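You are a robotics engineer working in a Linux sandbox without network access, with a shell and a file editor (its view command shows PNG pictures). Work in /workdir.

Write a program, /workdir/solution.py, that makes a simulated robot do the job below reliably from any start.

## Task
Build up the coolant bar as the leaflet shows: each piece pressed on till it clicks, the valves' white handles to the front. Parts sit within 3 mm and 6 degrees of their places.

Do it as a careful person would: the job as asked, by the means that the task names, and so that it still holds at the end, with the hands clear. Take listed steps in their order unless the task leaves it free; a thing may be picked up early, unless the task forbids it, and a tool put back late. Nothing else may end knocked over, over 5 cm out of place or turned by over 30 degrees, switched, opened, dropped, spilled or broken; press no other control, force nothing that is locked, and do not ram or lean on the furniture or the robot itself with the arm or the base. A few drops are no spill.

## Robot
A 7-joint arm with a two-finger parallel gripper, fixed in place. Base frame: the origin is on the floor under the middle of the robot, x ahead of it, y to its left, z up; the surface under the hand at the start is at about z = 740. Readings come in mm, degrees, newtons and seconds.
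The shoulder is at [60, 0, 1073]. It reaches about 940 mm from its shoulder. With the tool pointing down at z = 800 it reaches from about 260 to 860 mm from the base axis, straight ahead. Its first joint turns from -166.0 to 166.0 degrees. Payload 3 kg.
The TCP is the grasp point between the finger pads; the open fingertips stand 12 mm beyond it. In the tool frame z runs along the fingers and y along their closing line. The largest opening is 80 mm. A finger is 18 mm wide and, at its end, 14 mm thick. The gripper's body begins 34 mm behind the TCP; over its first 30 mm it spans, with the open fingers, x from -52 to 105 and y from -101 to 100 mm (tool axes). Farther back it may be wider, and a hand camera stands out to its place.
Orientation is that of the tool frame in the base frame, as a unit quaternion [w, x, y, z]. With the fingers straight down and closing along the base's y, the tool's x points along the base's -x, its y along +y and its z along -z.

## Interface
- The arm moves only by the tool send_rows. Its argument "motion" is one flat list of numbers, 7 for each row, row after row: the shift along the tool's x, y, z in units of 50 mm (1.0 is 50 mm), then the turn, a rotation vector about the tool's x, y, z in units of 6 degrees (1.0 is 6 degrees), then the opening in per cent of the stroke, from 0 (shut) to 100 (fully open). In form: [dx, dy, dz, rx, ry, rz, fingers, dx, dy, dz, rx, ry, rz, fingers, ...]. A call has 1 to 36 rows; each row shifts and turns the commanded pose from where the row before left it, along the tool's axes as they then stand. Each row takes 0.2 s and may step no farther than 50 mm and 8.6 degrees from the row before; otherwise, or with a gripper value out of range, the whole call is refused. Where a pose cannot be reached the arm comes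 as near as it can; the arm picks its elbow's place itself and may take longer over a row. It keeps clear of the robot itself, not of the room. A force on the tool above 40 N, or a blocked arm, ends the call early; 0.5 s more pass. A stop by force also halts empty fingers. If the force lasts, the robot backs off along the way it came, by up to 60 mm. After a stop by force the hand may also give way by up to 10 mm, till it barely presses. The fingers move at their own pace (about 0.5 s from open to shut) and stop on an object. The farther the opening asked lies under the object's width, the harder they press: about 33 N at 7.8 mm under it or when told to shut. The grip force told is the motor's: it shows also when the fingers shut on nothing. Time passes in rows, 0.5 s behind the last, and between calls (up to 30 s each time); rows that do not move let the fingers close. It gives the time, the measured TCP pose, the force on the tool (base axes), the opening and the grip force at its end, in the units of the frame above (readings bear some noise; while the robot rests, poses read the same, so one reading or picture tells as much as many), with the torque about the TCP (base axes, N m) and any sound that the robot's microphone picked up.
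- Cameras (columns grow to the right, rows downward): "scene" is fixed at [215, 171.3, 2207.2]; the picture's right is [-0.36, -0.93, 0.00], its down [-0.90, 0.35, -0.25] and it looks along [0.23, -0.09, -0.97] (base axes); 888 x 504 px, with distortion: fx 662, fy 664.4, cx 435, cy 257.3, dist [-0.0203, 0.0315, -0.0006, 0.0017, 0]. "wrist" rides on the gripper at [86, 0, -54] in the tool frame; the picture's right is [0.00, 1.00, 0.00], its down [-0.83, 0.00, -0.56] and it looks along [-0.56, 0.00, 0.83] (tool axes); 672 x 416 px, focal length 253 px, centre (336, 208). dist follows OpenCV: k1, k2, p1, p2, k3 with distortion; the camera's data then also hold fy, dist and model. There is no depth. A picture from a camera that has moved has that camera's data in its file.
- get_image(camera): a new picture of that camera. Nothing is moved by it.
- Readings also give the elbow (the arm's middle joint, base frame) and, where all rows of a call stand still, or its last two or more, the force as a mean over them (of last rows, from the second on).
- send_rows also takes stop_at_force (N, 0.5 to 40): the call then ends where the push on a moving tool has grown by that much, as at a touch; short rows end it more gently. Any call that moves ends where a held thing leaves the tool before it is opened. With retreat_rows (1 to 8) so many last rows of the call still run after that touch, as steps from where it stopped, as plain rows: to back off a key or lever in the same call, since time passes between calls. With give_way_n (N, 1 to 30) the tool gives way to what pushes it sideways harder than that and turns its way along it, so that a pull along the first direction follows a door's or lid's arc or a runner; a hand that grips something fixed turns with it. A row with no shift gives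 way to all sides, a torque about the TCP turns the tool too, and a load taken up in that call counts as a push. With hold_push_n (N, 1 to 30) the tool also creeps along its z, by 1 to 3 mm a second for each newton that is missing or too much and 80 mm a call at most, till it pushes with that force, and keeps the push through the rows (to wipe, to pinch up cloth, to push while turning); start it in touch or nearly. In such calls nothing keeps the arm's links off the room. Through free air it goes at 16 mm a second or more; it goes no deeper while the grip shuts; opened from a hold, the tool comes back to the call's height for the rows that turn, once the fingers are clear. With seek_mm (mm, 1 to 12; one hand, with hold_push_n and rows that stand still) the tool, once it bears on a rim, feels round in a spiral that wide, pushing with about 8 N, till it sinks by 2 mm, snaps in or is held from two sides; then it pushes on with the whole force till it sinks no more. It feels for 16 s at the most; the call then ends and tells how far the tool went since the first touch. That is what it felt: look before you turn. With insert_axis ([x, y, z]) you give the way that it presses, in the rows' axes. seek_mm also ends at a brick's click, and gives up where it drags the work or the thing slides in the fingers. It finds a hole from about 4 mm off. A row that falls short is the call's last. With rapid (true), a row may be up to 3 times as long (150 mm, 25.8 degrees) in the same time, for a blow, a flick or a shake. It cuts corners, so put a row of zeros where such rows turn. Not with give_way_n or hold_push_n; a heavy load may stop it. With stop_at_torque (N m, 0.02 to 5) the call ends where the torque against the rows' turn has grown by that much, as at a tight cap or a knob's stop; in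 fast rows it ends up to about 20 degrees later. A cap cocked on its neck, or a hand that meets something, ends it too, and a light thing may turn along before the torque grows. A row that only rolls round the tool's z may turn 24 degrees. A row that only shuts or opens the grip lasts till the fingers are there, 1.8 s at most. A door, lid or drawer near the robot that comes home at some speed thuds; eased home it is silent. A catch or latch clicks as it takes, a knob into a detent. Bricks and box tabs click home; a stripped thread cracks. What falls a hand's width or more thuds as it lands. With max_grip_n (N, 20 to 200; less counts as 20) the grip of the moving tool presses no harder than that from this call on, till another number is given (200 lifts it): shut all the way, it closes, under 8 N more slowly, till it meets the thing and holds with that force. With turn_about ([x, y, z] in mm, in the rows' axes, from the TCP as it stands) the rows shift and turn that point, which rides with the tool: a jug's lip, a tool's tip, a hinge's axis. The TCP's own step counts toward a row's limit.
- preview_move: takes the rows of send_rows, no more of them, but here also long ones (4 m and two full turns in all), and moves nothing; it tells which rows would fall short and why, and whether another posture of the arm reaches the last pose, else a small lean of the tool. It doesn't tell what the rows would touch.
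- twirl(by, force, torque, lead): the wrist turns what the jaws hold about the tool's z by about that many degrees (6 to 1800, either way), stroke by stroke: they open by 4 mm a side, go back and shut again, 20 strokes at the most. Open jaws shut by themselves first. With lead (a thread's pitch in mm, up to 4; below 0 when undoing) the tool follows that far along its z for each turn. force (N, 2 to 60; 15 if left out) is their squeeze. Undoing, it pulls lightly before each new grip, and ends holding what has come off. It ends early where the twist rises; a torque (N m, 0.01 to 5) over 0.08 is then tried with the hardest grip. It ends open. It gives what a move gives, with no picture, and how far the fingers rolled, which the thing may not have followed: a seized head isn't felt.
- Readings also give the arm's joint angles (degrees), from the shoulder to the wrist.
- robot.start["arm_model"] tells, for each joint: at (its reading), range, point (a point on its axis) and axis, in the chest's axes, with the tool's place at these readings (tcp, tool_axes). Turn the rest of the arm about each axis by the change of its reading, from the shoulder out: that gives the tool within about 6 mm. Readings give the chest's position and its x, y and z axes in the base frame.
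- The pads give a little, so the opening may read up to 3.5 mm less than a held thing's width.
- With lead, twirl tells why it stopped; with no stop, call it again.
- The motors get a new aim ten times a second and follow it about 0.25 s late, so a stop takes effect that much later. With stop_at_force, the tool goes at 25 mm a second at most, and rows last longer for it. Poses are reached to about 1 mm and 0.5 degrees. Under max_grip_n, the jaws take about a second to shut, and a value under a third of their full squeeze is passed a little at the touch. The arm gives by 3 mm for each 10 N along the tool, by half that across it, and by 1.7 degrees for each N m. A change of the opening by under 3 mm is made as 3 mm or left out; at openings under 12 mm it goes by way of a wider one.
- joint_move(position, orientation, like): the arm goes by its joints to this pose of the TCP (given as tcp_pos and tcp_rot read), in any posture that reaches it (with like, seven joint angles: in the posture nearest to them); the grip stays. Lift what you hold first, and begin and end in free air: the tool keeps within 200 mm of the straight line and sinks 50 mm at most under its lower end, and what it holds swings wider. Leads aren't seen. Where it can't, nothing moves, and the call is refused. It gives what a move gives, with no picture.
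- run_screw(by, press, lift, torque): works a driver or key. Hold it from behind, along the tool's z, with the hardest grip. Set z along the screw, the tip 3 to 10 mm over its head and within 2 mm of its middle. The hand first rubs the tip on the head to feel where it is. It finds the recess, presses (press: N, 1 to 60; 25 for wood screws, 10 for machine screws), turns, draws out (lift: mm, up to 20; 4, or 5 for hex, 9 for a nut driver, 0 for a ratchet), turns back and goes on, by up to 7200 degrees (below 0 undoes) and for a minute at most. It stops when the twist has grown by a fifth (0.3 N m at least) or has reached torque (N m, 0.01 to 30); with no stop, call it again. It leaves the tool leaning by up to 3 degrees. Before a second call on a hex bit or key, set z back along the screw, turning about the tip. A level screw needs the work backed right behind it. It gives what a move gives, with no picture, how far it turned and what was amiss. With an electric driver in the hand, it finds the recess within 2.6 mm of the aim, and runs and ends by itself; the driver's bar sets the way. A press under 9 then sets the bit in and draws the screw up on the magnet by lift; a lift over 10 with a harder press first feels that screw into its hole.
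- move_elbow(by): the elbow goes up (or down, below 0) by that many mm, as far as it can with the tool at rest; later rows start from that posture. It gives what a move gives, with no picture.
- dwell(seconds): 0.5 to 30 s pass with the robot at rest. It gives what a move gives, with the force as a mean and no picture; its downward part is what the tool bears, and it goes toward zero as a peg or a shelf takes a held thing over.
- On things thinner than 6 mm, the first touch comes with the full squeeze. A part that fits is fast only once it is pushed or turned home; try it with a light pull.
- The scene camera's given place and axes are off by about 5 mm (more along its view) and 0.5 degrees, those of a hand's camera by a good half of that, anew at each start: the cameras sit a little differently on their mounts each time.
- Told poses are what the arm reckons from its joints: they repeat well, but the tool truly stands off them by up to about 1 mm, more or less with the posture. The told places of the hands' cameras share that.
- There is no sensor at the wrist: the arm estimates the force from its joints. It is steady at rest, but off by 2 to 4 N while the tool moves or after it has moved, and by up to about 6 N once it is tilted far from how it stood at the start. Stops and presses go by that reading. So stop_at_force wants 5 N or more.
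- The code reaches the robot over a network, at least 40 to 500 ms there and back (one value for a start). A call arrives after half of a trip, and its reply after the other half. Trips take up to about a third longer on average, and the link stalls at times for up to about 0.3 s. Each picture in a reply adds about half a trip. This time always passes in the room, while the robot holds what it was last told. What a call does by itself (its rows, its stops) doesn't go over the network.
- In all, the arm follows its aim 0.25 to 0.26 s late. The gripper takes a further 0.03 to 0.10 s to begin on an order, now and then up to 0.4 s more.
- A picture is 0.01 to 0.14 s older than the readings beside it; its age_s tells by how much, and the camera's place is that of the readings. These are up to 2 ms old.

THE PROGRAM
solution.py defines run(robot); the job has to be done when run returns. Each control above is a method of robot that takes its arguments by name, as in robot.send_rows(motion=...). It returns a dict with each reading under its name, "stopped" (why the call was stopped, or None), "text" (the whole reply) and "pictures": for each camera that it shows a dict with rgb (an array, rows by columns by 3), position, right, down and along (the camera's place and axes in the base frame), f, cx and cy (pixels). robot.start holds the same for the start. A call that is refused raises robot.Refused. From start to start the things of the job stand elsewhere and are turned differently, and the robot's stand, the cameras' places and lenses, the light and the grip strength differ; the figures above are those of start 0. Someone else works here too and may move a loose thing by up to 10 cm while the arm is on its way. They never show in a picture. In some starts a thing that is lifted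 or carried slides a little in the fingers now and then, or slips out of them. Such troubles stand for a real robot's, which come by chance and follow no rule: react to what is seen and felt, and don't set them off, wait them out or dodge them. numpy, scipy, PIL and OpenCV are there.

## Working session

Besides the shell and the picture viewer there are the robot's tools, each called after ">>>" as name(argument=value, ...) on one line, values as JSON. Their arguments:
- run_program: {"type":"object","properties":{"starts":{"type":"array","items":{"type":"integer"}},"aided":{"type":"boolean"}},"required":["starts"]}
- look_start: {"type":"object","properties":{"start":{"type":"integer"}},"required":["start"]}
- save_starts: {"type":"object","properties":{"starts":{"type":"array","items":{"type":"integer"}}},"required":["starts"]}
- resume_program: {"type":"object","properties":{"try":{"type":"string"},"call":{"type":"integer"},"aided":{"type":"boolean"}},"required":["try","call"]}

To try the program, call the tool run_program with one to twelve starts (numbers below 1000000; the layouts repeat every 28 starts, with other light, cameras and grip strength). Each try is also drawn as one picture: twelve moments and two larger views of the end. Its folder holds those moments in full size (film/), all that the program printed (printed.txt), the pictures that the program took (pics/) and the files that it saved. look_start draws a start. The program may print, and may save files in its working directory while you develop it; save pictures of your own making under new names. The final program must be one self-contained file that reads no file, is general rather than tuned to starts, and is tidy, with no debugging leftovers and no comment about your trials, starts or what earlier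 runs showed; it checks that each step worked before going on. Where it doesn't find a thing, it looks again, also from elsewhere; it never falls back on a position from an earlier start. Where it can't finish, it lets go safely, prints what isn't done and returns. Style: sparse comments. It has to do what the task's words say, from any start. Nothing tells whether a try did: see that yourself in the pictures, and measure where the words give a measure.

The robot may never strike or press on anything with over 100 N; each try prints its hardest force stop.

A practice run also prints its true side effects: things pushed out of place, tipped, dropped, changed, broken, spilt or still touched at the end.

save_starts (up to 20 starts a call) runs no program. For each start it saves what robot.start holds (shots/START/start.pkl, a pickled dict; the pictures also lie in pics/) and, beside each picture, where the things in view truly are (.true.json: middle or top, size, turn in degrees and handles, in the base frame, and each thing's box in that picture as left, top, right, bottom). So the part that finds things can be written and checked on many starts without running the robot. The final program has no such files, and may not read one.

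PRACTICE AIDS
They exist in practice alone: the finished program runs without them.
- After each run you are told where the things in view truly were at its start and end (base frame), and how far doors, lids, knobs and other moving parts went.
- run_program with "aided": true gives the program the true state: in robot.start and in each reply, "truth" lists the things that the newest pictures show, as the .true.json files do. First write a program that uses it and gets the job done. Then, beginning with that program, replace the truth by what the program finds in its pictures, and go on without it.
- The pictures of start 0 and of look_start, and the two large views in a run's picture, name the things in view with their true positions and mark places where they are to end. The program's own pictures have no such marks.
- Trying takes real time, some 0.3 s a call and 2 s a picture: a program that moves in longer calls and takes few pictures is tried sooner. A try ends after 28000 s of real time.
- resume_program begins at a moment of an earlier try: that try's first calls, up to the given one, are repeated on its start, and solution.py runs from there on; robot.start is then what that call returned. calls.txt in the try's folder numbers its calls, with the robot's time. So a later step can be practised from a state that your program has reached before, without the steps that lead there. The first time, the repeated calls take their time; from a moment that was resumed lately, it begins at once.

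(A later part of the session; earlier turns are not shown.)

```bash
mkdir -p /workdir/dev; cd /workdir; cat > dev/x_base.py <<'EOF'
import numpy as np, pickle, time, os
from scipy.spatial.transform import Rotation as Rot
def q2R(q): return Rot.from_quat([q[1],q[2],q[3],q[0]]).as_matrix()
def R2q(R):
    q=Rot.from_matrix(R).as_quat(); return [float(q[3]),float(q[0]),float(q[1]),float(q[2])]
def unit(v): v=np.asarray(v,float); return v/np.linalg.norm(v)
def tool(az,tilt,roll=0):
    # tool leaning outward along azimuth az, camera toward the robot at roll 0
    R=np.array([[-1,0,0],[0,1,0],[0,0,-1.]])
    return Rot.from_euler('z',az,degrees=True).as_matrix()@Rot.from_euler('y',-tilt,degrees=True).as_matrix()@R@Rot.from_euler('z',roll,degrees=True).as_matrix()
class A:
    def __init__(s,robot):
        s.r=robot; s.last=robot.start; s.p=np.array(s.last['tcp_pos']); s.R=q2R(s.last['tcp_rot']); s.g=100; s.shots=[]
    def rows(s,p,R,step=40,g=None):
        g=s.g if g is None else g
        rv=Rot.from_matrix(s.R.T@R).as_rotvec(); d=np.asarray(p,float)-s.p
        n=int(max(1,np.ceil(np.linalg.norm(d)/step),np.ceil(np.degrees(np.linalg.norm(rv))/8)))
        out=[];Rc=s.R
        for i in range(n):
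            out.append(list(Rc.T@d/n/50)+list(np.degrees(rv)/n/6)+[g]); Rc=Rc@Rot.from_rotvec(rv/n).as_matrix()
        return out
    def send(s,rows,**k):
        for i in range(0,len(rows),36):
            s.last=s.r.send_rows(motion=[float(x) for r in rows[i:i+36] for x in r],**k)
        return s.last
    def sync(s): s.p=np.array(s.last['tcp_pos']); s.R=q2R(s.last['tcp_rot'])
    def go(s,p,R=None,step=40,g=None,**k):
        R=s.R if R is None else R
        if g is not None: s.g=g
        o=s.send(s.rows(p,R,step),**k); s.p=np.array(p,float); s.R=R
        e=np.array(o['tcp_pos'])-s.p; er=np.degrees(Rot.from_matrix(R.T@q2R(o['tcp_rot'])).as_rotvec())
        print('go',np.round(p,1),'err',e.round(1),er.round(2),'stopped',o['stopped'],'F',o['force'],'w',o['width'],list(o.get('pictures',{})), 't',o['time'])
        if o['stopped'] or np.linalg.norm(e)>5: print(o['text']); s.sync()
        return o
    def grip(s,g):
        s.g=g; o=s.send([[0]*6+[g]]*3); print('grip',o['width'],o['grasp_force'],o['force']); return o
    def shot(s,name,cam='wrist'):
        o=s.r.get_image(camera=cam); o=dict(o); o['name']=name; s.shots.append(o)
        pickle.dump(s.shots,open('shots.pkl','wb')); return o
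    def look(s,name,t,d,R):
        ax=R@np.array([-0.5627,0,0.8267]); p=np.asarray(t,float)-ax*d-R@np.array([86,0,-54.])
        s.go(p,R); return s.shot(name)
EOF
cat dev/x_base.py > solution.py; cat >> solution.py <<'EOF'
def run(robot):
    a=A(robot); print(os.getcwd())
    T={t['name']:t for t in robot.start['truth']}
    print(T)
    o=a.go([400,0,1050],tool(0,0)); print(o['text']); print(o.keys())
    o=a.shot('mid'); print(o['text']); print(o.keys())
    a.look('leaflet',[880,60,880],300,tool(0,25))
    a.look('leaflet2',[880,140,880],200,tool(0,25))
    a.look('leaflet3',[880,-20,880],200,tool(0,25))
    a.look('leaflet4',[860,60,820],180,tool(0,25))
    a.look('leaflet5',[860,-60,820],180,tool(0,25))
    a.go([500,0,1000],tool(0,0))
    a.look('bar',[590,0,780],260,tool(0,0))
    a.look('bar2',[590,-90,790],190,tool(0,10))
    a.look('bar3',[590,-90,790],200,tool(0,-25))
    a.look('bar4',[590,-90,790],170,tool(0,30))
    a.go([500,0,1000],tool(0,0))
    a.look('gv',[480,258,750],180,tool(0,0))
    a.look('gv2',[480,258,750],180,tool(0,-30))
    a.look('rv',[645,330,780],190,tool(15,25))
    a.look('cap',[696,179,752],190,tool(0,15))
    a.go([500,0,1000],tool(0,0))
    a.look('fan',[562,-346,750],180,tool(-30,-10))
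    a.look('rose',[690,-174,759],180,tool(-10,20))
    a.go([500,-300,1000],tool(0,0))
    a.look('long',[705,-330,823],220,tool(-20,35))
    a.go([500,-300,1000],tool(0,0))
EOF
```

```text
(no output)
```

>>> run_program(starts=[0], aided=true)

```text
start 0: the program ran to its end; ended at 46 s after 39 calls; force stops 0; side effects: none; picture: runs/003_start0/film.png
truly, at the start (base frame, mm): blanking cap middle [696.0, 179.0, 752.0], turned -42.0 degrees; red valve middle [638.0, 367.0, 781.0], turned -77.0 degrees; green valve middle [480.0, 258.0, 750.0], turned 73.0 degrees; yellow valve middle [655.0, 291.0, 781.0], turned -65.0 degrees; long jointed pipe middle [705.0, -330.0, 823.0], turned -82.0 degrees; short jointed pipe middle [797.0, -378.0, 753.0], turned -61.0 degrees; medium jointed pipe middle [632.0, 31.0, 789.0], turned 129.0 degrees; jet nozzle middle [730.0, 2.0, 749.0], turned 16.0 degrees; fan nozzle middle [562.0, -346.0, 750.0], turned 105.0 degrees; rose nozzle middle [690.0, -174.0, 759.0], turned 39.0 degrees; pipe board middle [666.0, -335.0, 751.0], turned -82.0 degrees
truly, at the end (base frame, mm): blanking cap middle [696.0, 179.0, 752.0], turned -42.0 degrees; red valve middle [638.0, 367.0, 781.0], turned -77.0 degrees; green valve middle [480.0, 258.0, 750.0], turned 73.0 degrees; yellow valve middle [655.0, 291.0, 781.0], turned -65.0 degrees; long jointed pipe middle [705.0, -330.0, 823.0], turned -82.0 degrees; short jointed pipe middle [797.0, -378.0, 753.0], turned -61.0 degrees; medium jointed pipe middle [632.0, 31.0, 789.0], turned 129.0 degrees; jet nozzle middle [730.0, 2.0, 749.0], turned 16.0 degrees; fan nozzle middle [562.0, -346.0, 750.0], turned 105.0 degrees; rose nozzle middle [690.0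, -174.0, 759.0], turned 39.0 degrees; pipe board middle [666.0, -335.0, 751.0], turned -82.0 degrees
w a turn about the tool's z of", 'chest position', 'chest axes', 'truth', 'pictures'])
taken
dict_keys(['stopped', 'text', 'taken', 'truth', 'pictures', 'name'])
go [ 723.    60.  1020.8] err [-0.2  1.2  0.2] [0.16 0.18 0.2 ] stopped None F [-1.0, -1.2, 0.4] w 79.9 [] t 4.7
go [808.9 140.  969.7] err [-0.2  1.1  0.6] [0.16 0.18 0.2 ] stopped None F [-0.5, -1.1, 1.3] w 79.9 [] t 6.3
go [808.9 -20.  969.7] err [-0.5  1.8 -0.2] [-0.14  0.04 -0.09] stopped None F [-0.5, 0.4, -0.2] w 79.9 [] t 7.9
go [806.1  60.  899.5] err [0.3 0.6 1. ] [ 0.25 -0.07  0.06] stopped None F [-1.3, -1.1, 0.3] w 79.9 [] t 9.4
go [806.1 -60.  899.5] err [-0.3  1.8 -0.3] [-0.14  0.04 -0.09] stopped None F [-0.5, 0.1, 1.6] w 79.9 [] t 10.8
go [ 500    0 1000] err [-0.8  0.6  0.2] [-0.11 -0.46  0.11] stopped None F [1.0, 0.2, 1.1] w 79.9 [] t 13.4
go [529.7   0.  940.9] err [0.1 1.6 0.5] [-0.11  0.    0.11] stopped None F [-0.5, 0.6, 0.9] w 79.9 [] t 14.5
go [551.5 -90.  887.9] err [-0.   1.3  0.1] [ 0.1   0.24 -0.12] stopped None F [-0.3, 1.3, 0.4] w 79.9 [] t 16.1
go [613.  -90.  902.1] err [-0.3  1.4  0.3] [0.2  0.07 0.16] stopped None F [-1.5, 2.0, -0.6] w 79.9 [] t 18.0
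go [538.4 -90.  860.1] err [0.1 0.9 0.7] [ 0.11 -0.13 -0.03] stopped None F [-0.2, -1.7, 0.2] w 79.9 [] t 20.2
go [ 500    0 1000] err [-0.5  1.2  0.7] [ 0.23 -0.23 -0.11] stopped None F [0.0, 1.1, -0.5] w 79.9 [] t 22.2
go [464.7 258.  844.8] err [-0.   1.7  0.7] [0.34 0.11 0.  ] stopped None F [-0.6, 0.6, 0.3] w 79.9 [] t 24.4
go [514.2 258.  839.7] err [0.  0.6 1.3] [ 0.06  0.13 -0.22] stopped None F [0.1, 2.6, 0.4] w 79.9 [] t 26.0
go [584.6 313.8 864.6] err [0.1 0.9 1.4] [-0.08  0.05  0.07] stopped None F [-1.4, -1.8, -0.2] w 79.9 [] t 28.5
go [649.1 179.  846.1] err [-0.3  1.   0.2] [-0.5   0.18 -0.28] stopped None F [-0.1, 0.1, 1.1] w 79.9 [] t 30.1
go [ 500    0 1000] err [-0.4  0.7  0.2] [-0.46 -0.34 -0.34] stopped None F [1.7, 1.2, 0.3] w 79.9 [] t 32.4
go [ 563.2 -346.7  846. ] err [0.4 1.7 0.4] [ 0.02  0.21 -0.22] stopped None F [0.1, 0.8, -0.8] w 79.9 [] t 35.7
go [ 643.9 -165.9  842.9] err [ 0.2  0.4 -0.4] [-0.13  0.12 -0.07] stopped None F [-0.4, -0.4, 1.2] w 79.9 [] t 38.3
go [ 500 -300 1000] err [0.7 0.1 0.1] [0.   0.11 0.  ] stopped None F [0.3, 1.3, -0.8] w 79.9 [] t 41.4
go [ 607.  -294.3  906.1] err [ 0.4  0.6 -0.1] [ 0.13  0.24 -0.01] stopped None F [-1.7, -1.4, 1.2] w 79.9 [] t 43.4
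go [ 500 -300 1000] err [ 0.   0.4 -0.7] [ 0.   -0.23  0.  ] stopped None F [0.3, -0.1, -0.4] w 79.9 [] t 45.4
```

```bash
cd /workdir; ls -R runs/003_start0 | head -70; head -60 runs/003_start0/printed.txt; cat runs/003_start0/calls.txt | head -20
```

```text
runs/003_start0:
calls.txt
film
film.png
pics
printed.txt
shots.pkl
solution.py

runs/003_start0/film:
00_0s.png
01_6s.png
02_6s.png
03_13s.png
04_20s.png
05_26s.png
06_26s.png
07_32s.png
08_38s.png
09_43s.png
10_43s.png
11_46s.png

runs/003_start0/pics:
000_scene.json
000_scene.png
000_wrist.json
000_wrist.png
002_wrist.json
002_wrist.png
004_wrist.json
004_wrist.png
007_wrist.json
007_wrist.png
009_wrist.json
009_wrist.png
011_wrist.json
011_wrist.png
013_wrist.json
013_wrist.png
017_wrist.json
017_wrist.png
019_wrist.json
019_wrist.png
021_wrist.json
021_wrist.png
024_wrist.json
024_wrist.png
027_wrist.json
027_wrist.png
030_wrist.json
030_wrist.png
032_wrist.json
032_wrist.png
034_wrist.json
034_wrist.png
038_wrist.json
038_wrist.png
041_wrist.json
041_wrist.png
045_wrist.json
045_wrist.png
/workdir/runs/003_start0
{'blanking cap': {'name': 'blanking cap', 'centre': [696.0, 179.0, 752.0], 'size': [26.0, 26.0, 24.0], 'yaw': -42.0, 'tilt': 0, 'foot_top_z': [740.0, 764.0]}, 'red valve': {'name': 'red valve', 'centre': [638.0, 367.0, 781.0], 'size': [26.0, 42.0, 57.0], 'yaw': -77.0, 'tilt': 0, 'foot_top_z': [752.0, 809.0]}, 'green valve': {'name': 'green valve', 'centre': [480.0, 258.0, 750.0], 'size': [26.0, 42.0, 57.0], 'yaw': 73.0, 'tilt': 93, 'foot_top_z': [730.0, 769.0]}, 'yellow valve': {'name': 'yellow valve', 'centre': [655.0, 291.0, 781.0], 'size': [26.0, 42.0, 57.0], 'yaw': -65.0, 'tilt': 0, 'foot_top_z': [752.0, 809.0]}, 'long jointed pipe': {'name': 'long jointed pipe', 'centre': [705.0, -330.0, 823.0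], 'size': [26.0, 26.0, 141.0], 'yaw': -82.0, 'tilt': 0, 'foot_top_z': [752.0, 893.0]}, 'short jointed pipe': {'name': 'short jointed pipe', 'centre': [797.0, -378.0, 753.0], 'size': [26.0, 26.0, 55.0], 'yaw': -61.0, 'tilt': 91, 'foot_top_z': [734.0, 771.0]}, 'medium jointed pipe': {'name': 'medium jointed pipe', 'centre': [632.0, 31.0, 789.0], 'size': [26.0, 26.0, 98.0], 'yaw': 129.0, 'tilt': 0, 'foot_top_z': [740.0, 838.0]}, 'jet nozzle': {'name': 'jet nozzle', 'centre': [730.0, 2.0, 749.0], 'size': [26.0, 26.0, 50.0], 'yaw': 16.0, 'tilt': 105, 'foot_top_z': [726.0, 773.0]}, 'fan nozzle': {'name': 'fan nozzle', 'centre': [562.0, -346.0, 750.0], 'size': [42.0, 26.0, 46.0], 'yaw': 105.0, 'tilt': 104, 'foot_top_z': [732.0, 768.0]}, 'rose nozzle': {'name': 'rose nozzle', 'centre': [690.0, -174.0, 759.0], 'size': [34.0, 34.0, 38.0], 'yaw': 39.0, 'tilt': 0, 'foot_top_z': [740.0, 778.0]}, 'pipe board': {'name': 'pipe board', 'centre': [666.0, -335.0, 751.0], 'size': [200.0, 150.0, 23.0], 'yaw': -82.0, 'tilt': 0, 'foot_top_z': [740.0, 763.0]}}
go [ 400    0 1050] err [-0.8  0.4 -0.2] [0.23 0.   0.23] stopped None F [-0.4, -0.6, -0.5] w 79.9 [] t 2.0
time: 2.0
tcp_pos: [399.2, 0.4, 1049.8]
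tcp_rot: [0.0, 0.002, 1.0, -0.002]
force: [-0.4, -0.6, -0.5]
ft_torque: [0.12, -0.16, 0.1]
width: 79.9
grasp_force: 0.1
joint angles: [0.2, -36.8, 0.0, 156.5, -0.2, 60.3, 0.5]
elbow: [-62.9, 0.0, 1376.0]
joints allow a turn about the tool's z of: [170.0, -260.0]
chest position: [-0.1, -0.1, 1073.0]
chest axes: [[1.0, 0.0, 0.0], [0.0, 1.0, 0.0], [0.0, 0.0, 1.0]]
dict_keys(['stopped', 'text', 'time', 'tcp_pos', 'tcp_rot', 'force', 'ft_torque', 'width', 'grasp_force', 'joint angles', 'elbow', "joints allow a turn about the tool's z of", 'chest position', 'chest axes', 'truth', 'pictures'])
taken
dict_keys(['stopped', 'text', 'taken', 'truth', 'pictures', 'name'])
go [ 723.    60.  1020.8] err [-0.2  1.2  0.2] [0.16 0.18 0.2 ] stopped None F [-1.0, -1.2, 0.4] w 79.9 [] t 4.7
go [808.9 140.  969.7] err [-0.2  1.1  0.6] [0.16 0.18 0.2 ] stopped None F [-0.5, -1.1, 1.3] w 79.9 [] t 6.3
go [808.9 -20.  969.7] err [-0.5  1.8 -0.2] [-0.14  0.04 -0.09] stopped None F [-0.5, 0.4, -0.2] w 79.9 [] t 7.9
go [806.1  60.  899.5] err [0.3 0.6 1. ] [ 0.25 -0.07  0.06] stopped None F [-1.3, -1.1, 0.3] w 79.9 [] t 9.4
go [806.1 -60.  899.5] err [-0.3  1.8 -0.3] [-0.14  0.04 -0.09] stopped None F [-0.5, 0.1, 1.6] w 79.9 [] t 10.8
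go [ 500    0 1000] err [-0.8  0.6  0.2] [-0.11 -0.46  0.11] stopped None F [1.0, 0.2, 1.1] w 79.9 [] t 13.4
go [529.7   0.  940.9] err [0.1 1.6 0.5] [-0.11  0.    0.11] stopped None F [-0.5, 0.6, 0.9] w 79.9 [] t 14.5
go [551.5 -90.  887.9] err [-0.   1.3  0.1] [ 0.1   0.24 -0.12] stopped None F [-0.3, 1.3, 0.4] w 79.9 [] t 16.1
go [613.  -90.  902.1] err [-0.3  1.4  0.3] [0.2  0.07 0.16] stopped None F [-1.5, 2.0, -0.6] w 79.9 [] t 18.0
go [538.4 -90.  860.1] err [0.1 0.9 0.7] [ 0.11 -0.13 -0.03] stopped None F [-0.2, -1.7, 0.2] w 79.9 [] t 20.2
go [ 500    0 1000] err [-0.5  1.2  0.7] [ 0.23 -0.23 -0.11] stopped None F [0.0, 1.1, -0.5] w 79.9 [] t 22.2
go [464.7 258.  844.8] err [-0.   1.7  0.7] [0.34 0.11 0.  ] stopped None F [-0.6, 0.6, 0.3] w 79.9 [] t 24.4
go [514.2 258.  839.7] err [0.  0.6 1.3] [ 0.06  0.13 -0.22] stopped None F [0.1, 2.6, 0.4] w 79.9 [] t 26.0
go [584.6 313.8 864.6] err [0.1 0.9 1.4] [-0.08  0.05  0.07] stopped None F [-1.4, -1.8, -0.2] w 79.9 [] t 28.5
go [649.1 179.  846.1] err [-0.3  1.   0.2] [-0.5   0.18 -0.28] stopped None F [-0.1, 0.1, 1.1] w 79.9 [] t 30.1
go [ 500    0 1000] err [-0.4  0.7  0.2] [-0.46 -0.34 -0.34] stopped None F [1.7, 1.2, 0.3] w 79.9 [] t 32.4
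go [ 563.2 -346.7  846. ] err [0.4 1.7 0.4] [ 0.02  0.21 -0.22] stopped None F [0.1, 0.8, -0.8] w 79.9 [] t 35.7
go [ 643.9 -165.9  842.9] err [ 0.2  0.4 -0.4] [-0.13  0.12 -0.07] stopped None F [-0.4, -0.4, 1.2] w 79.9 [] t 38.3
go [ 500 -300 1000] err [0.7 0.1 0.1] [0.   0.11 0.  ] stopped None F [0.3, 1.3, -0.8] w 79.9 [] t 41.4
go [ 607.  -294.3  906.1] err [ 0.4  0.6 -0.1] [ 0.13  0.24 -0.01] stopped None F [-1.7, -1.4, 1.2] w 79.9 [] t 43.4
go [ 500 -300 1000] err [ 0.   0.4 -0.7] [ 0.   -0.23  0.  ] stopped None F [0.3, -0.1, -0.4] w 79.9 [] t 45.4
1 2.0 s send_rows
2 2.2 s get_image
3 4.7 s send_rows
4 4.8 s get_image
5 6.3 s send_rows
6 6.4 s get_image
7 7.9 s send_rows
8 8.1 s get_image
9 9.4 s send_rows
10 9.5 s get_image
11 10.8 s send_rows
12 10.9 s get_image
13 13.4 s send_rows
14 14.5 s send_rows
15 14.6 s get_image
16 16.1 s send_rows
17 16.3 s get_image
18 18.0 s send_rows
19 18.1 s get_image
20 20.2 s send_rows
```

View /workdir/runs/003_start0/film.png

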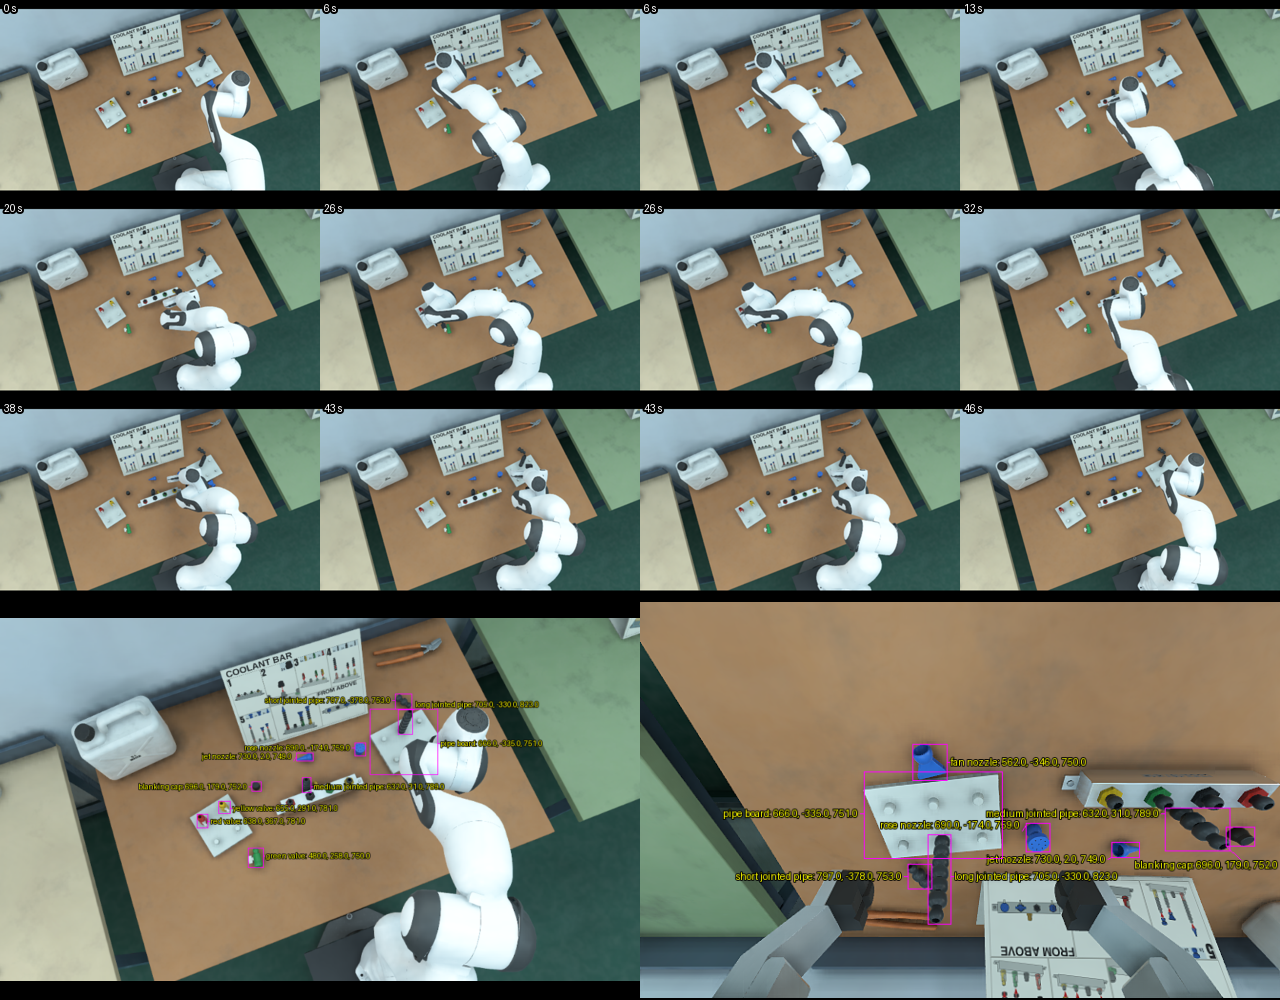

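```bash
cd /workdir; cat > dev/mont.py <<'EOF'
import sys,pickle,cv2,numpy as np
S=pickle.load(open(sys.argv[1]+'/shots.pkl','rb'))
names=sys.argv[2].split(','); cols=int(sys.argv[3]); z=float(sys.argv[4]); rot=len(sys.argv)>5
D={s['name']:s for s in S}
ims=[]
for n in names:
    im=list(D[n]['pictures'].values())[0]['rgb'][:,:,::-1]
    if rot: im=im[::-1,::-1]
    im=cv2.resize(im,(int(672*z),int(416*z)),interpolation=cv2.INTER_CUBIC); cv2.putText(im,n,(5,20),0,.7,(0,255,255),2); ims.append(im)
while len(ims)%cols: ims.append(ims[0]*0)
cv2.imwrite('v/m.png',np.vstack([np.hstack(ims[i:i+cols]) for i in range(0,len(ims),cols)]))
EOF
python3 dev/mont.py runs/003_start0 leaflet2,leaflet3,leaflet4,leaflet5 2 1.5 r; cp v/m.png v/m1.png
python3 dev/mont.py runs/003_start0 bar,bar2,bar3,bar4 2 1.5 r; cp v/m.png v/m2.png
python3 dev/mont.py runs/003_start0 gv,gv2,rv,fan,rose,long 2 1.4 r; cp v/m.png v/m3.png
```

```text
(no output)
```

View /workdir/v/m1.png

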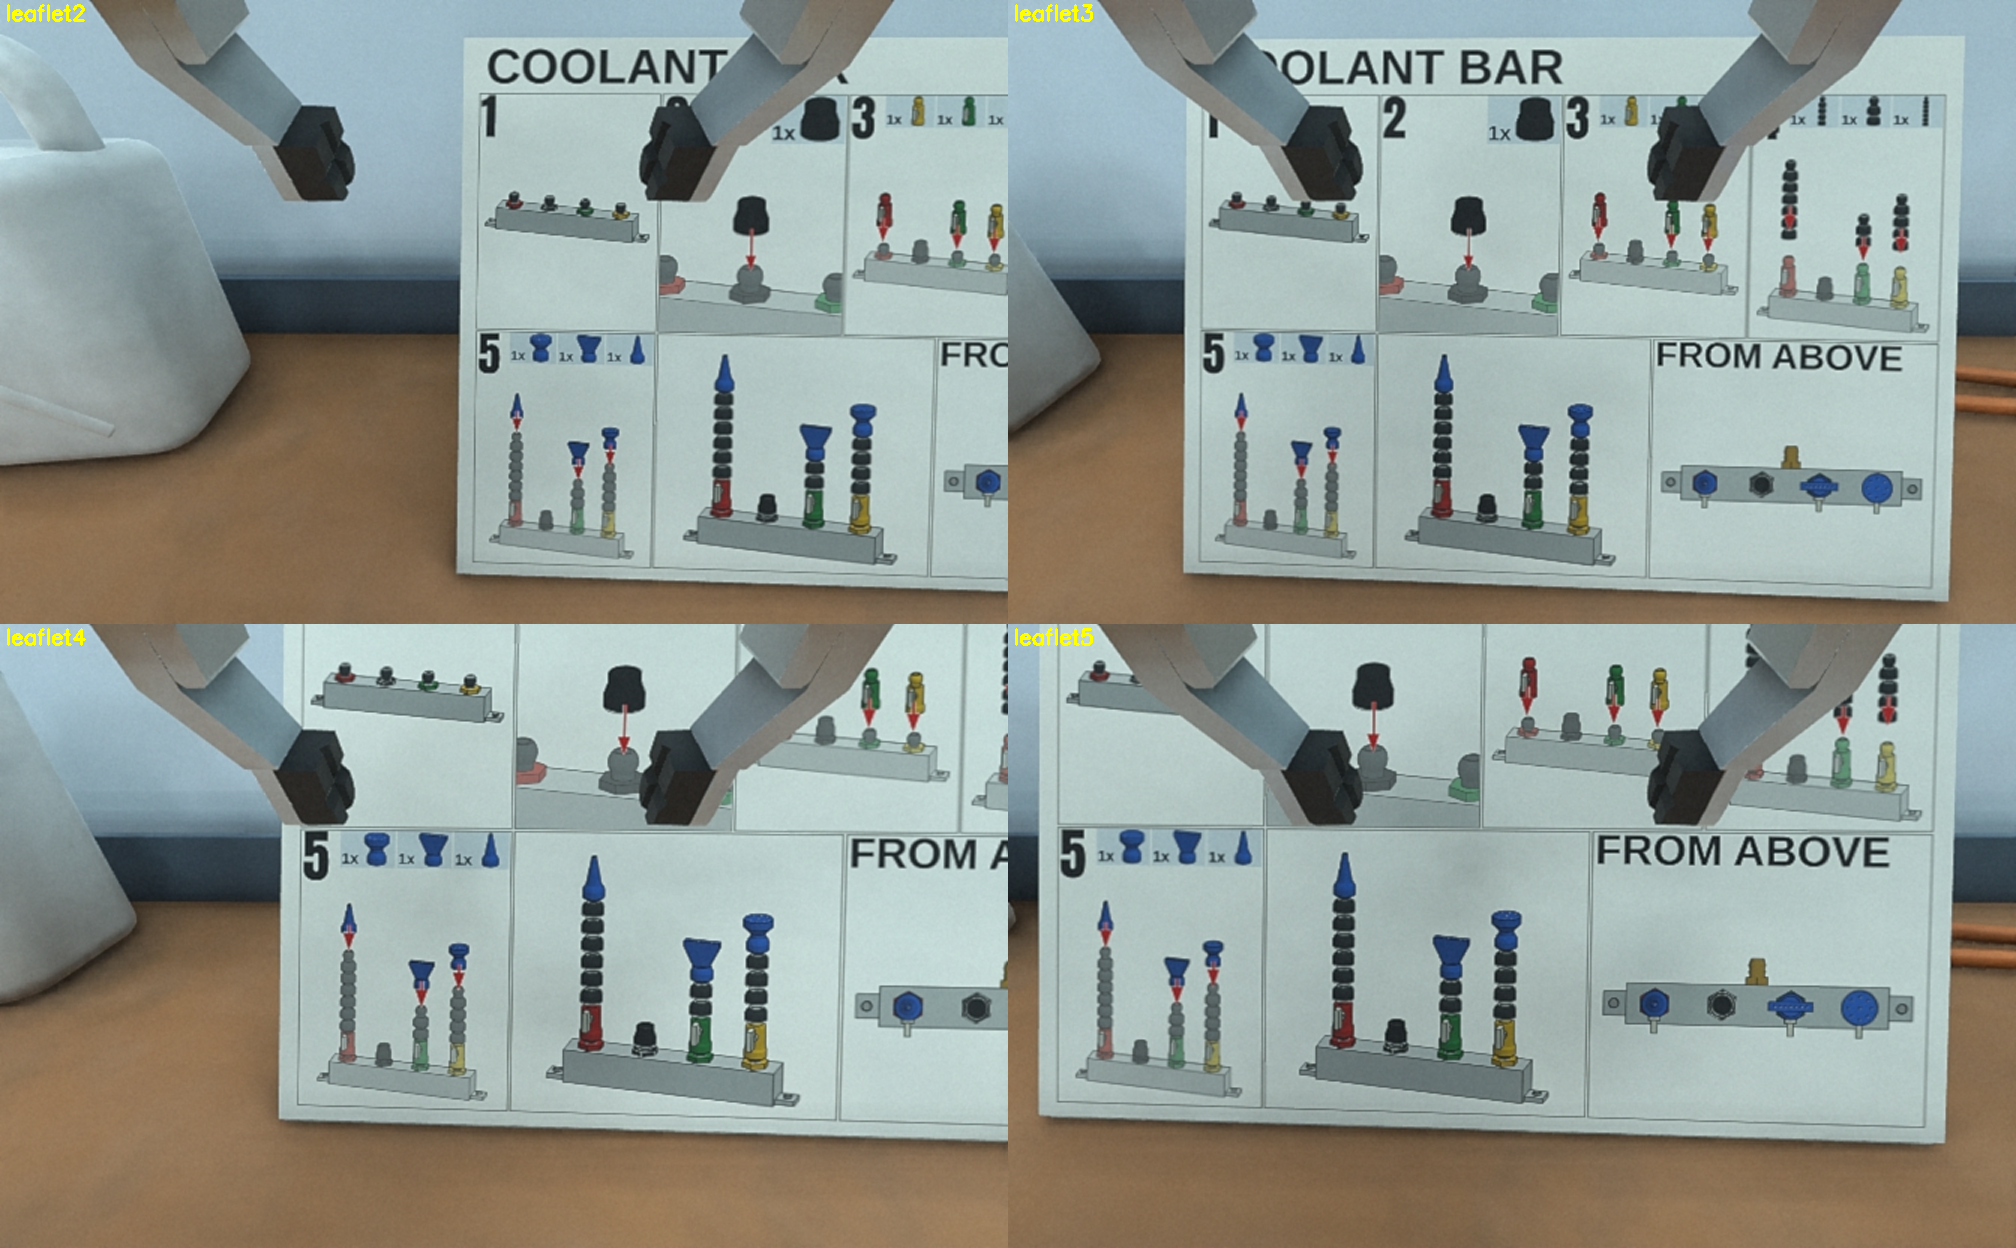

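View /workdir/v/m2.png

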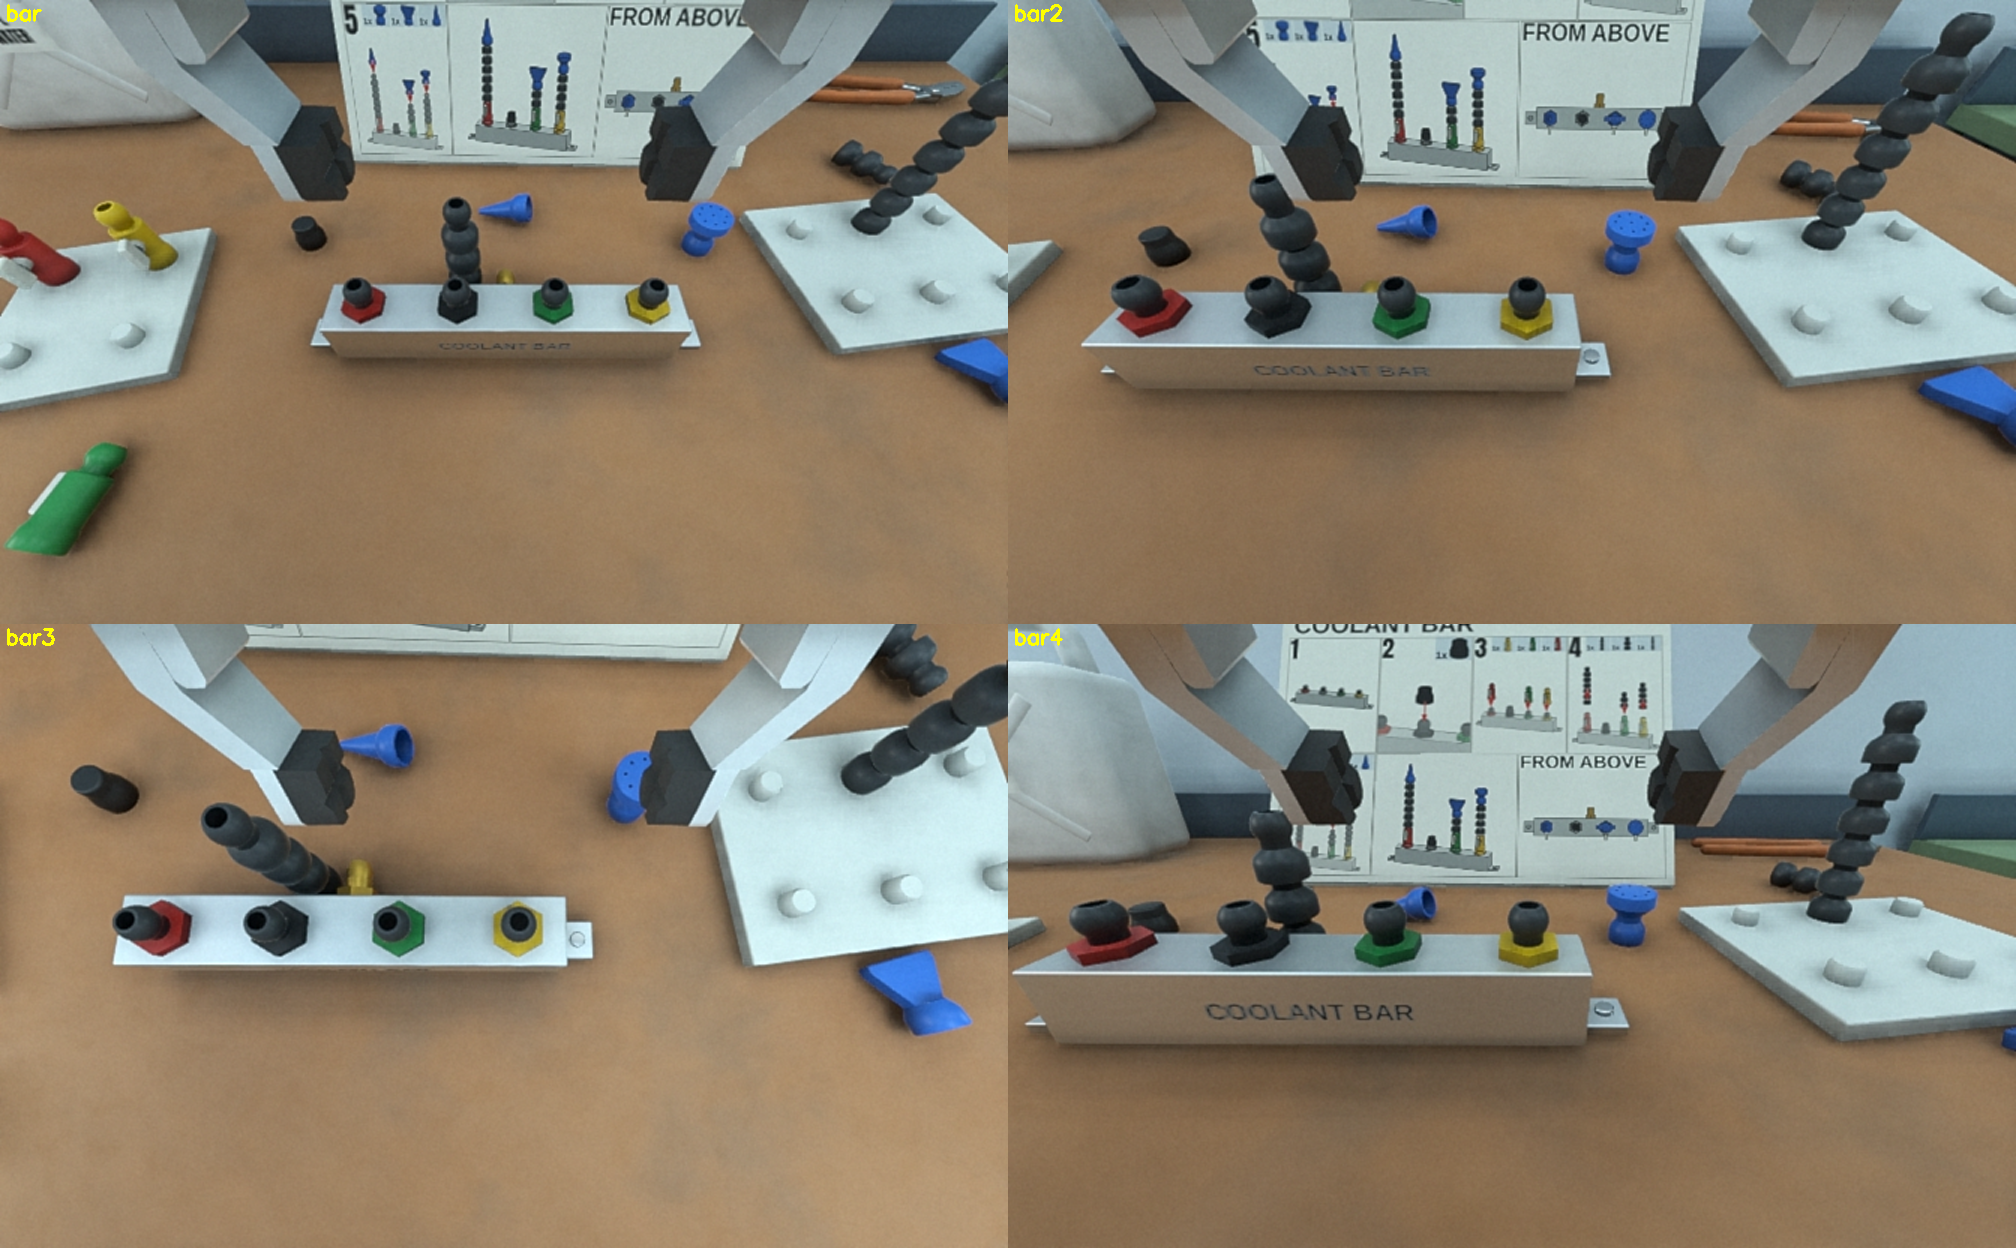

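View /workdir/v/m3.png

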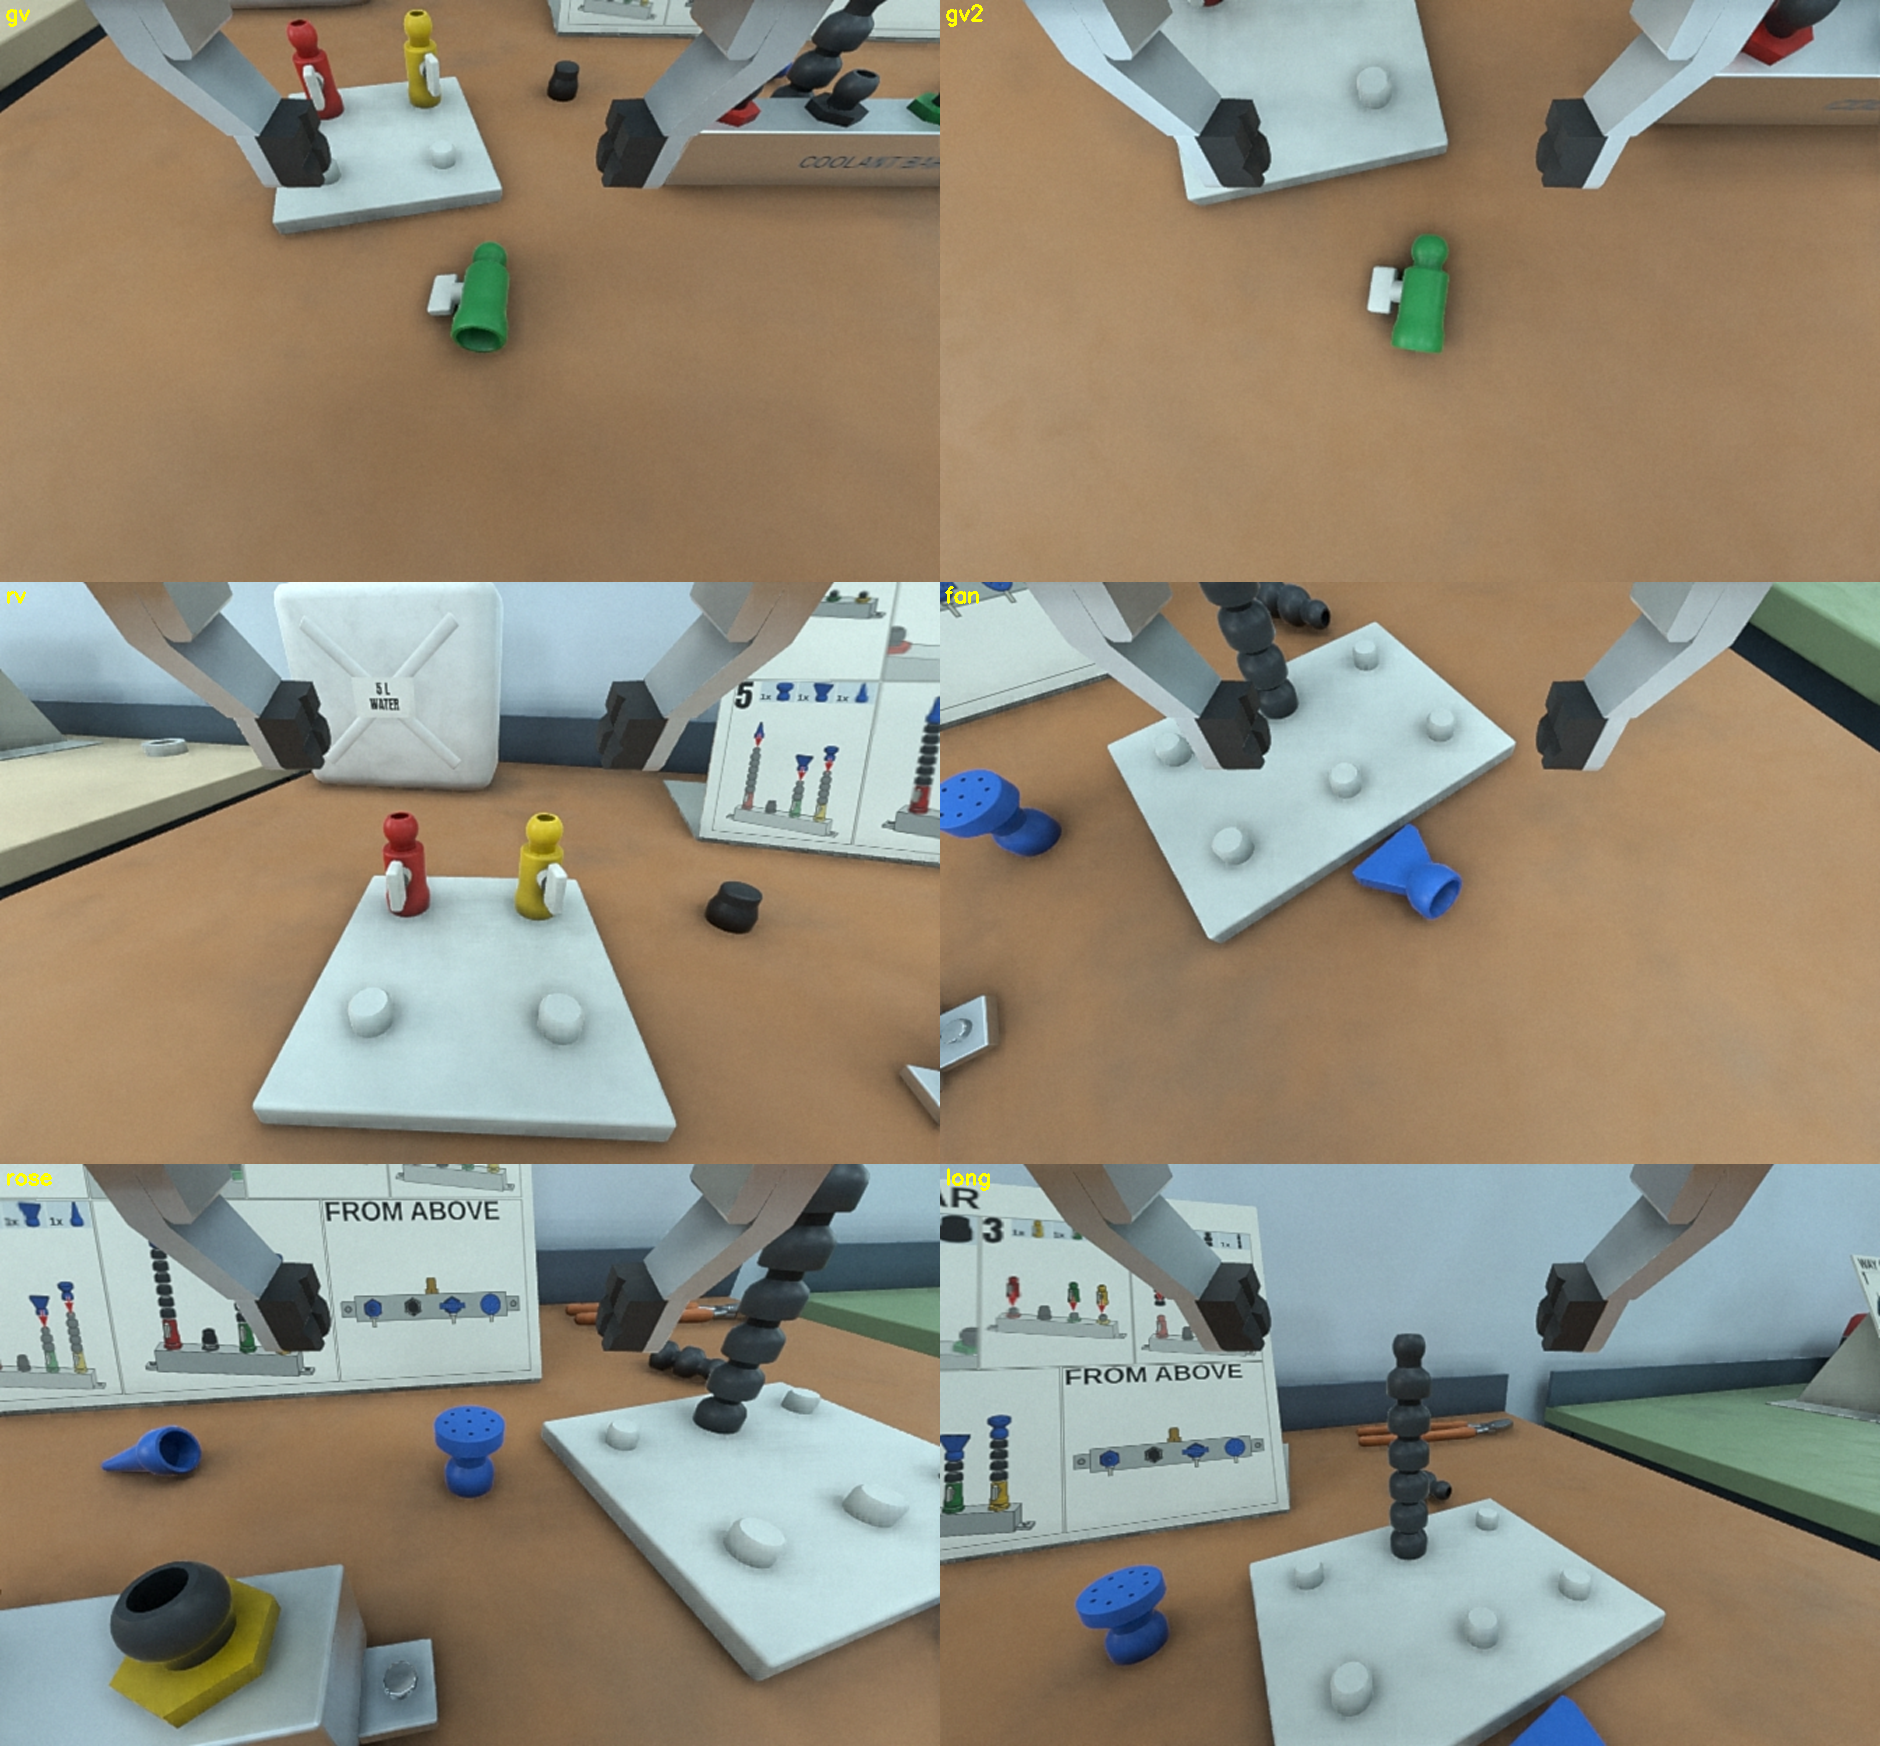

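```bash
cd /workdir; python3 -c "
import cv2, numpy as np, pickle
ims=[]
for i in range(18):
    d=pickle.load(open(f'shots/{i}/start.pkl','rb')); w=d['pictures']['wrist']
    print(i,{k:w[k] for k in w if k in('f','cx','cy','dist','fy','age_s')},d['width'],d['joint angles'],d['chest position'], d['pictures']['scene'].get('model'))
    ims.append(cv2.imread(f'shots/{i}/pics/000_wrist.png'))
cv2.imwrite('v/m.png',np.vstack([np.hstack(ims[k*3:k*3+3]) for k in range(4)]))
"
```

```text
0 {'f': 253.1, 'cx': 336.0, 'cy': 208.0, 'age_s': 0.112} 79.9 [-11.4, -26.2, -21.7, 141.0, -10.4, 63.9, -26.2] [-0.1, -0.1, 1073.0] radial
1 {'f': 253.1, 'cx': 336.0, 'cy': 208.0, 'age_s': 0.044} 79.9 [-12.2, -34.3, -0.9, 149.4, -0.6, 64.9, -12.7] [-0.1, -0.1, 1072.9] radial
2 {'f': 253.1, 'cx': 336.0, 'cy': 208.0, 'age_s': 0.091} 80.0 [54.0, -18.1, 41.1, 142.9, 15.0, 51.9, 84.2] [-0.1, 0.0, 1073.0] radial
3 {'f': 253.1, 'cx': 336.0, 'cy': 208.0, 'age_s': 0.043} 80.0 [54.6, -0.6, 0.0, 127.7, 0.0, 52.9, 54.6] [-0.1, -0.1, 1072.9] radial
4 {'f': 253.1, 'cx': 336.0, 'cy': 208.0, 'age_s': 0.046} 80.0 [30.0, -17.4, 0.5, 144.7, 0.2, 52.8, 30.4] [0.0, 0.1, 1073.0] radial
5 {'f': 253.1, 'cx': 336.0, 'cy': 208.0, 'age_s': 0.119} 80.0 [8.7, -32.6, 0.5, 146.8, 0.3, 65.8, 9.0] [-0.2, -0.0, 1073.1] radial
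6 {'f': 253.1, 'cx': 336.0, 'cy': 208.0, 'age_s': 0.045} 80.2 [-83.6, -1.1, -0.3, 127.3, 0.0, 53.8, -83.8] [0.0, 0.1, 1073.1] radial
7 {'f': 253.1, 'cx': 336.0, 'cy': 208.0, 'age_s': 0.023} 80.0 [47.5, -9.0, 51.0, 133.7, 8.9, 52.4, 92.6] [0.0, 0.2, 1073.2] radial
8 {'f': 253.1, 'cx': 336.0, 'cy': 208.0, 'age_s': 0.052} 80.1 [53.9, -0.6, 0.1, 127.9, 0.0, 52.8, 54.1] [0.0, -0.0, 1072.9] radial
9 {'f': 253.1, 'cx': 336.0, 'cy': 208.0, 'age_s': 0.039} 80.1 [40.6, -13.9, 0.9, 144.1, 0.2, 49.8, 41.3] [-0.1, 0.0, 1073.0] radial
10 {'f': 253.1, 'cx': 336.0, 'cy': 208.0, 'age_s': 0.07} 80.0 [65.4, -7.7, 0.1, 122.1, 0.0, 65.6, 65.4] [0.2, 0.1, 1073.0] radial
11 {'f': 253.1, 'cx': 336.0, 'cy': 208.0, 'age_s': 0.093} 79.9 [77.2, -16.0, 1.1, 137.6, 0.4, 58.5, 78.1] [0.1, -0.1, 1073.2] radial
12 {'f': 253.1, 'cx': 336.0, 'cy': 208.0, 'age_s': 0.093} 80.1 [73.6, -20.0, 1.4, 142.9, 0.6, 57.1, 74.6] [-0.1, 0.1, 1073.1] radial
13 {'f': 253.1, 'cx': 336.0, 'cy': 208.0, 'age_s': 0.025} 80.0 [33.0, -20.4, 0.7, 137.8, 0.3, 62.5, 33.6] [-0.1, 0.1, 1073.0] radial
14 {'f': 253.1, 'cx': 336.0, 'cy': 208.0, 'age_s': 0.028} 79.9 [26.3, -35.9, -2.9, 149.5, -1.9, 66.4, 24.7] [0.2, -0.0, 1073.0] radial
15 {'f': 253.1, 'cx': 336.0, 'cy': 208.0, 'age_s': 0.038} 80.0 [4.0, -7.6, 0.4, 135.7, 0.1, 51.9, 4.3] [0.0, 0.1, 1072.9] radial
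16 {'f': 253.1, 'cx': 336.0, 'cy': 208.0, 'age_s': 0.044} 80.0 [49.9, -19.2, 0.4, 134.3, 0.2, 64.9, 50.3] [0.0, -0.0, 1073.0] radial
17 {'f': 253.1, 'cx': 336.0, 'cy': 208.0, 'age_s': 0.022} 80.1 [-3.9, -16.3, -4.6, 146.3, -1.7, 49.9, -7.2] [0.0, -0.1, 1073.0] radial
```

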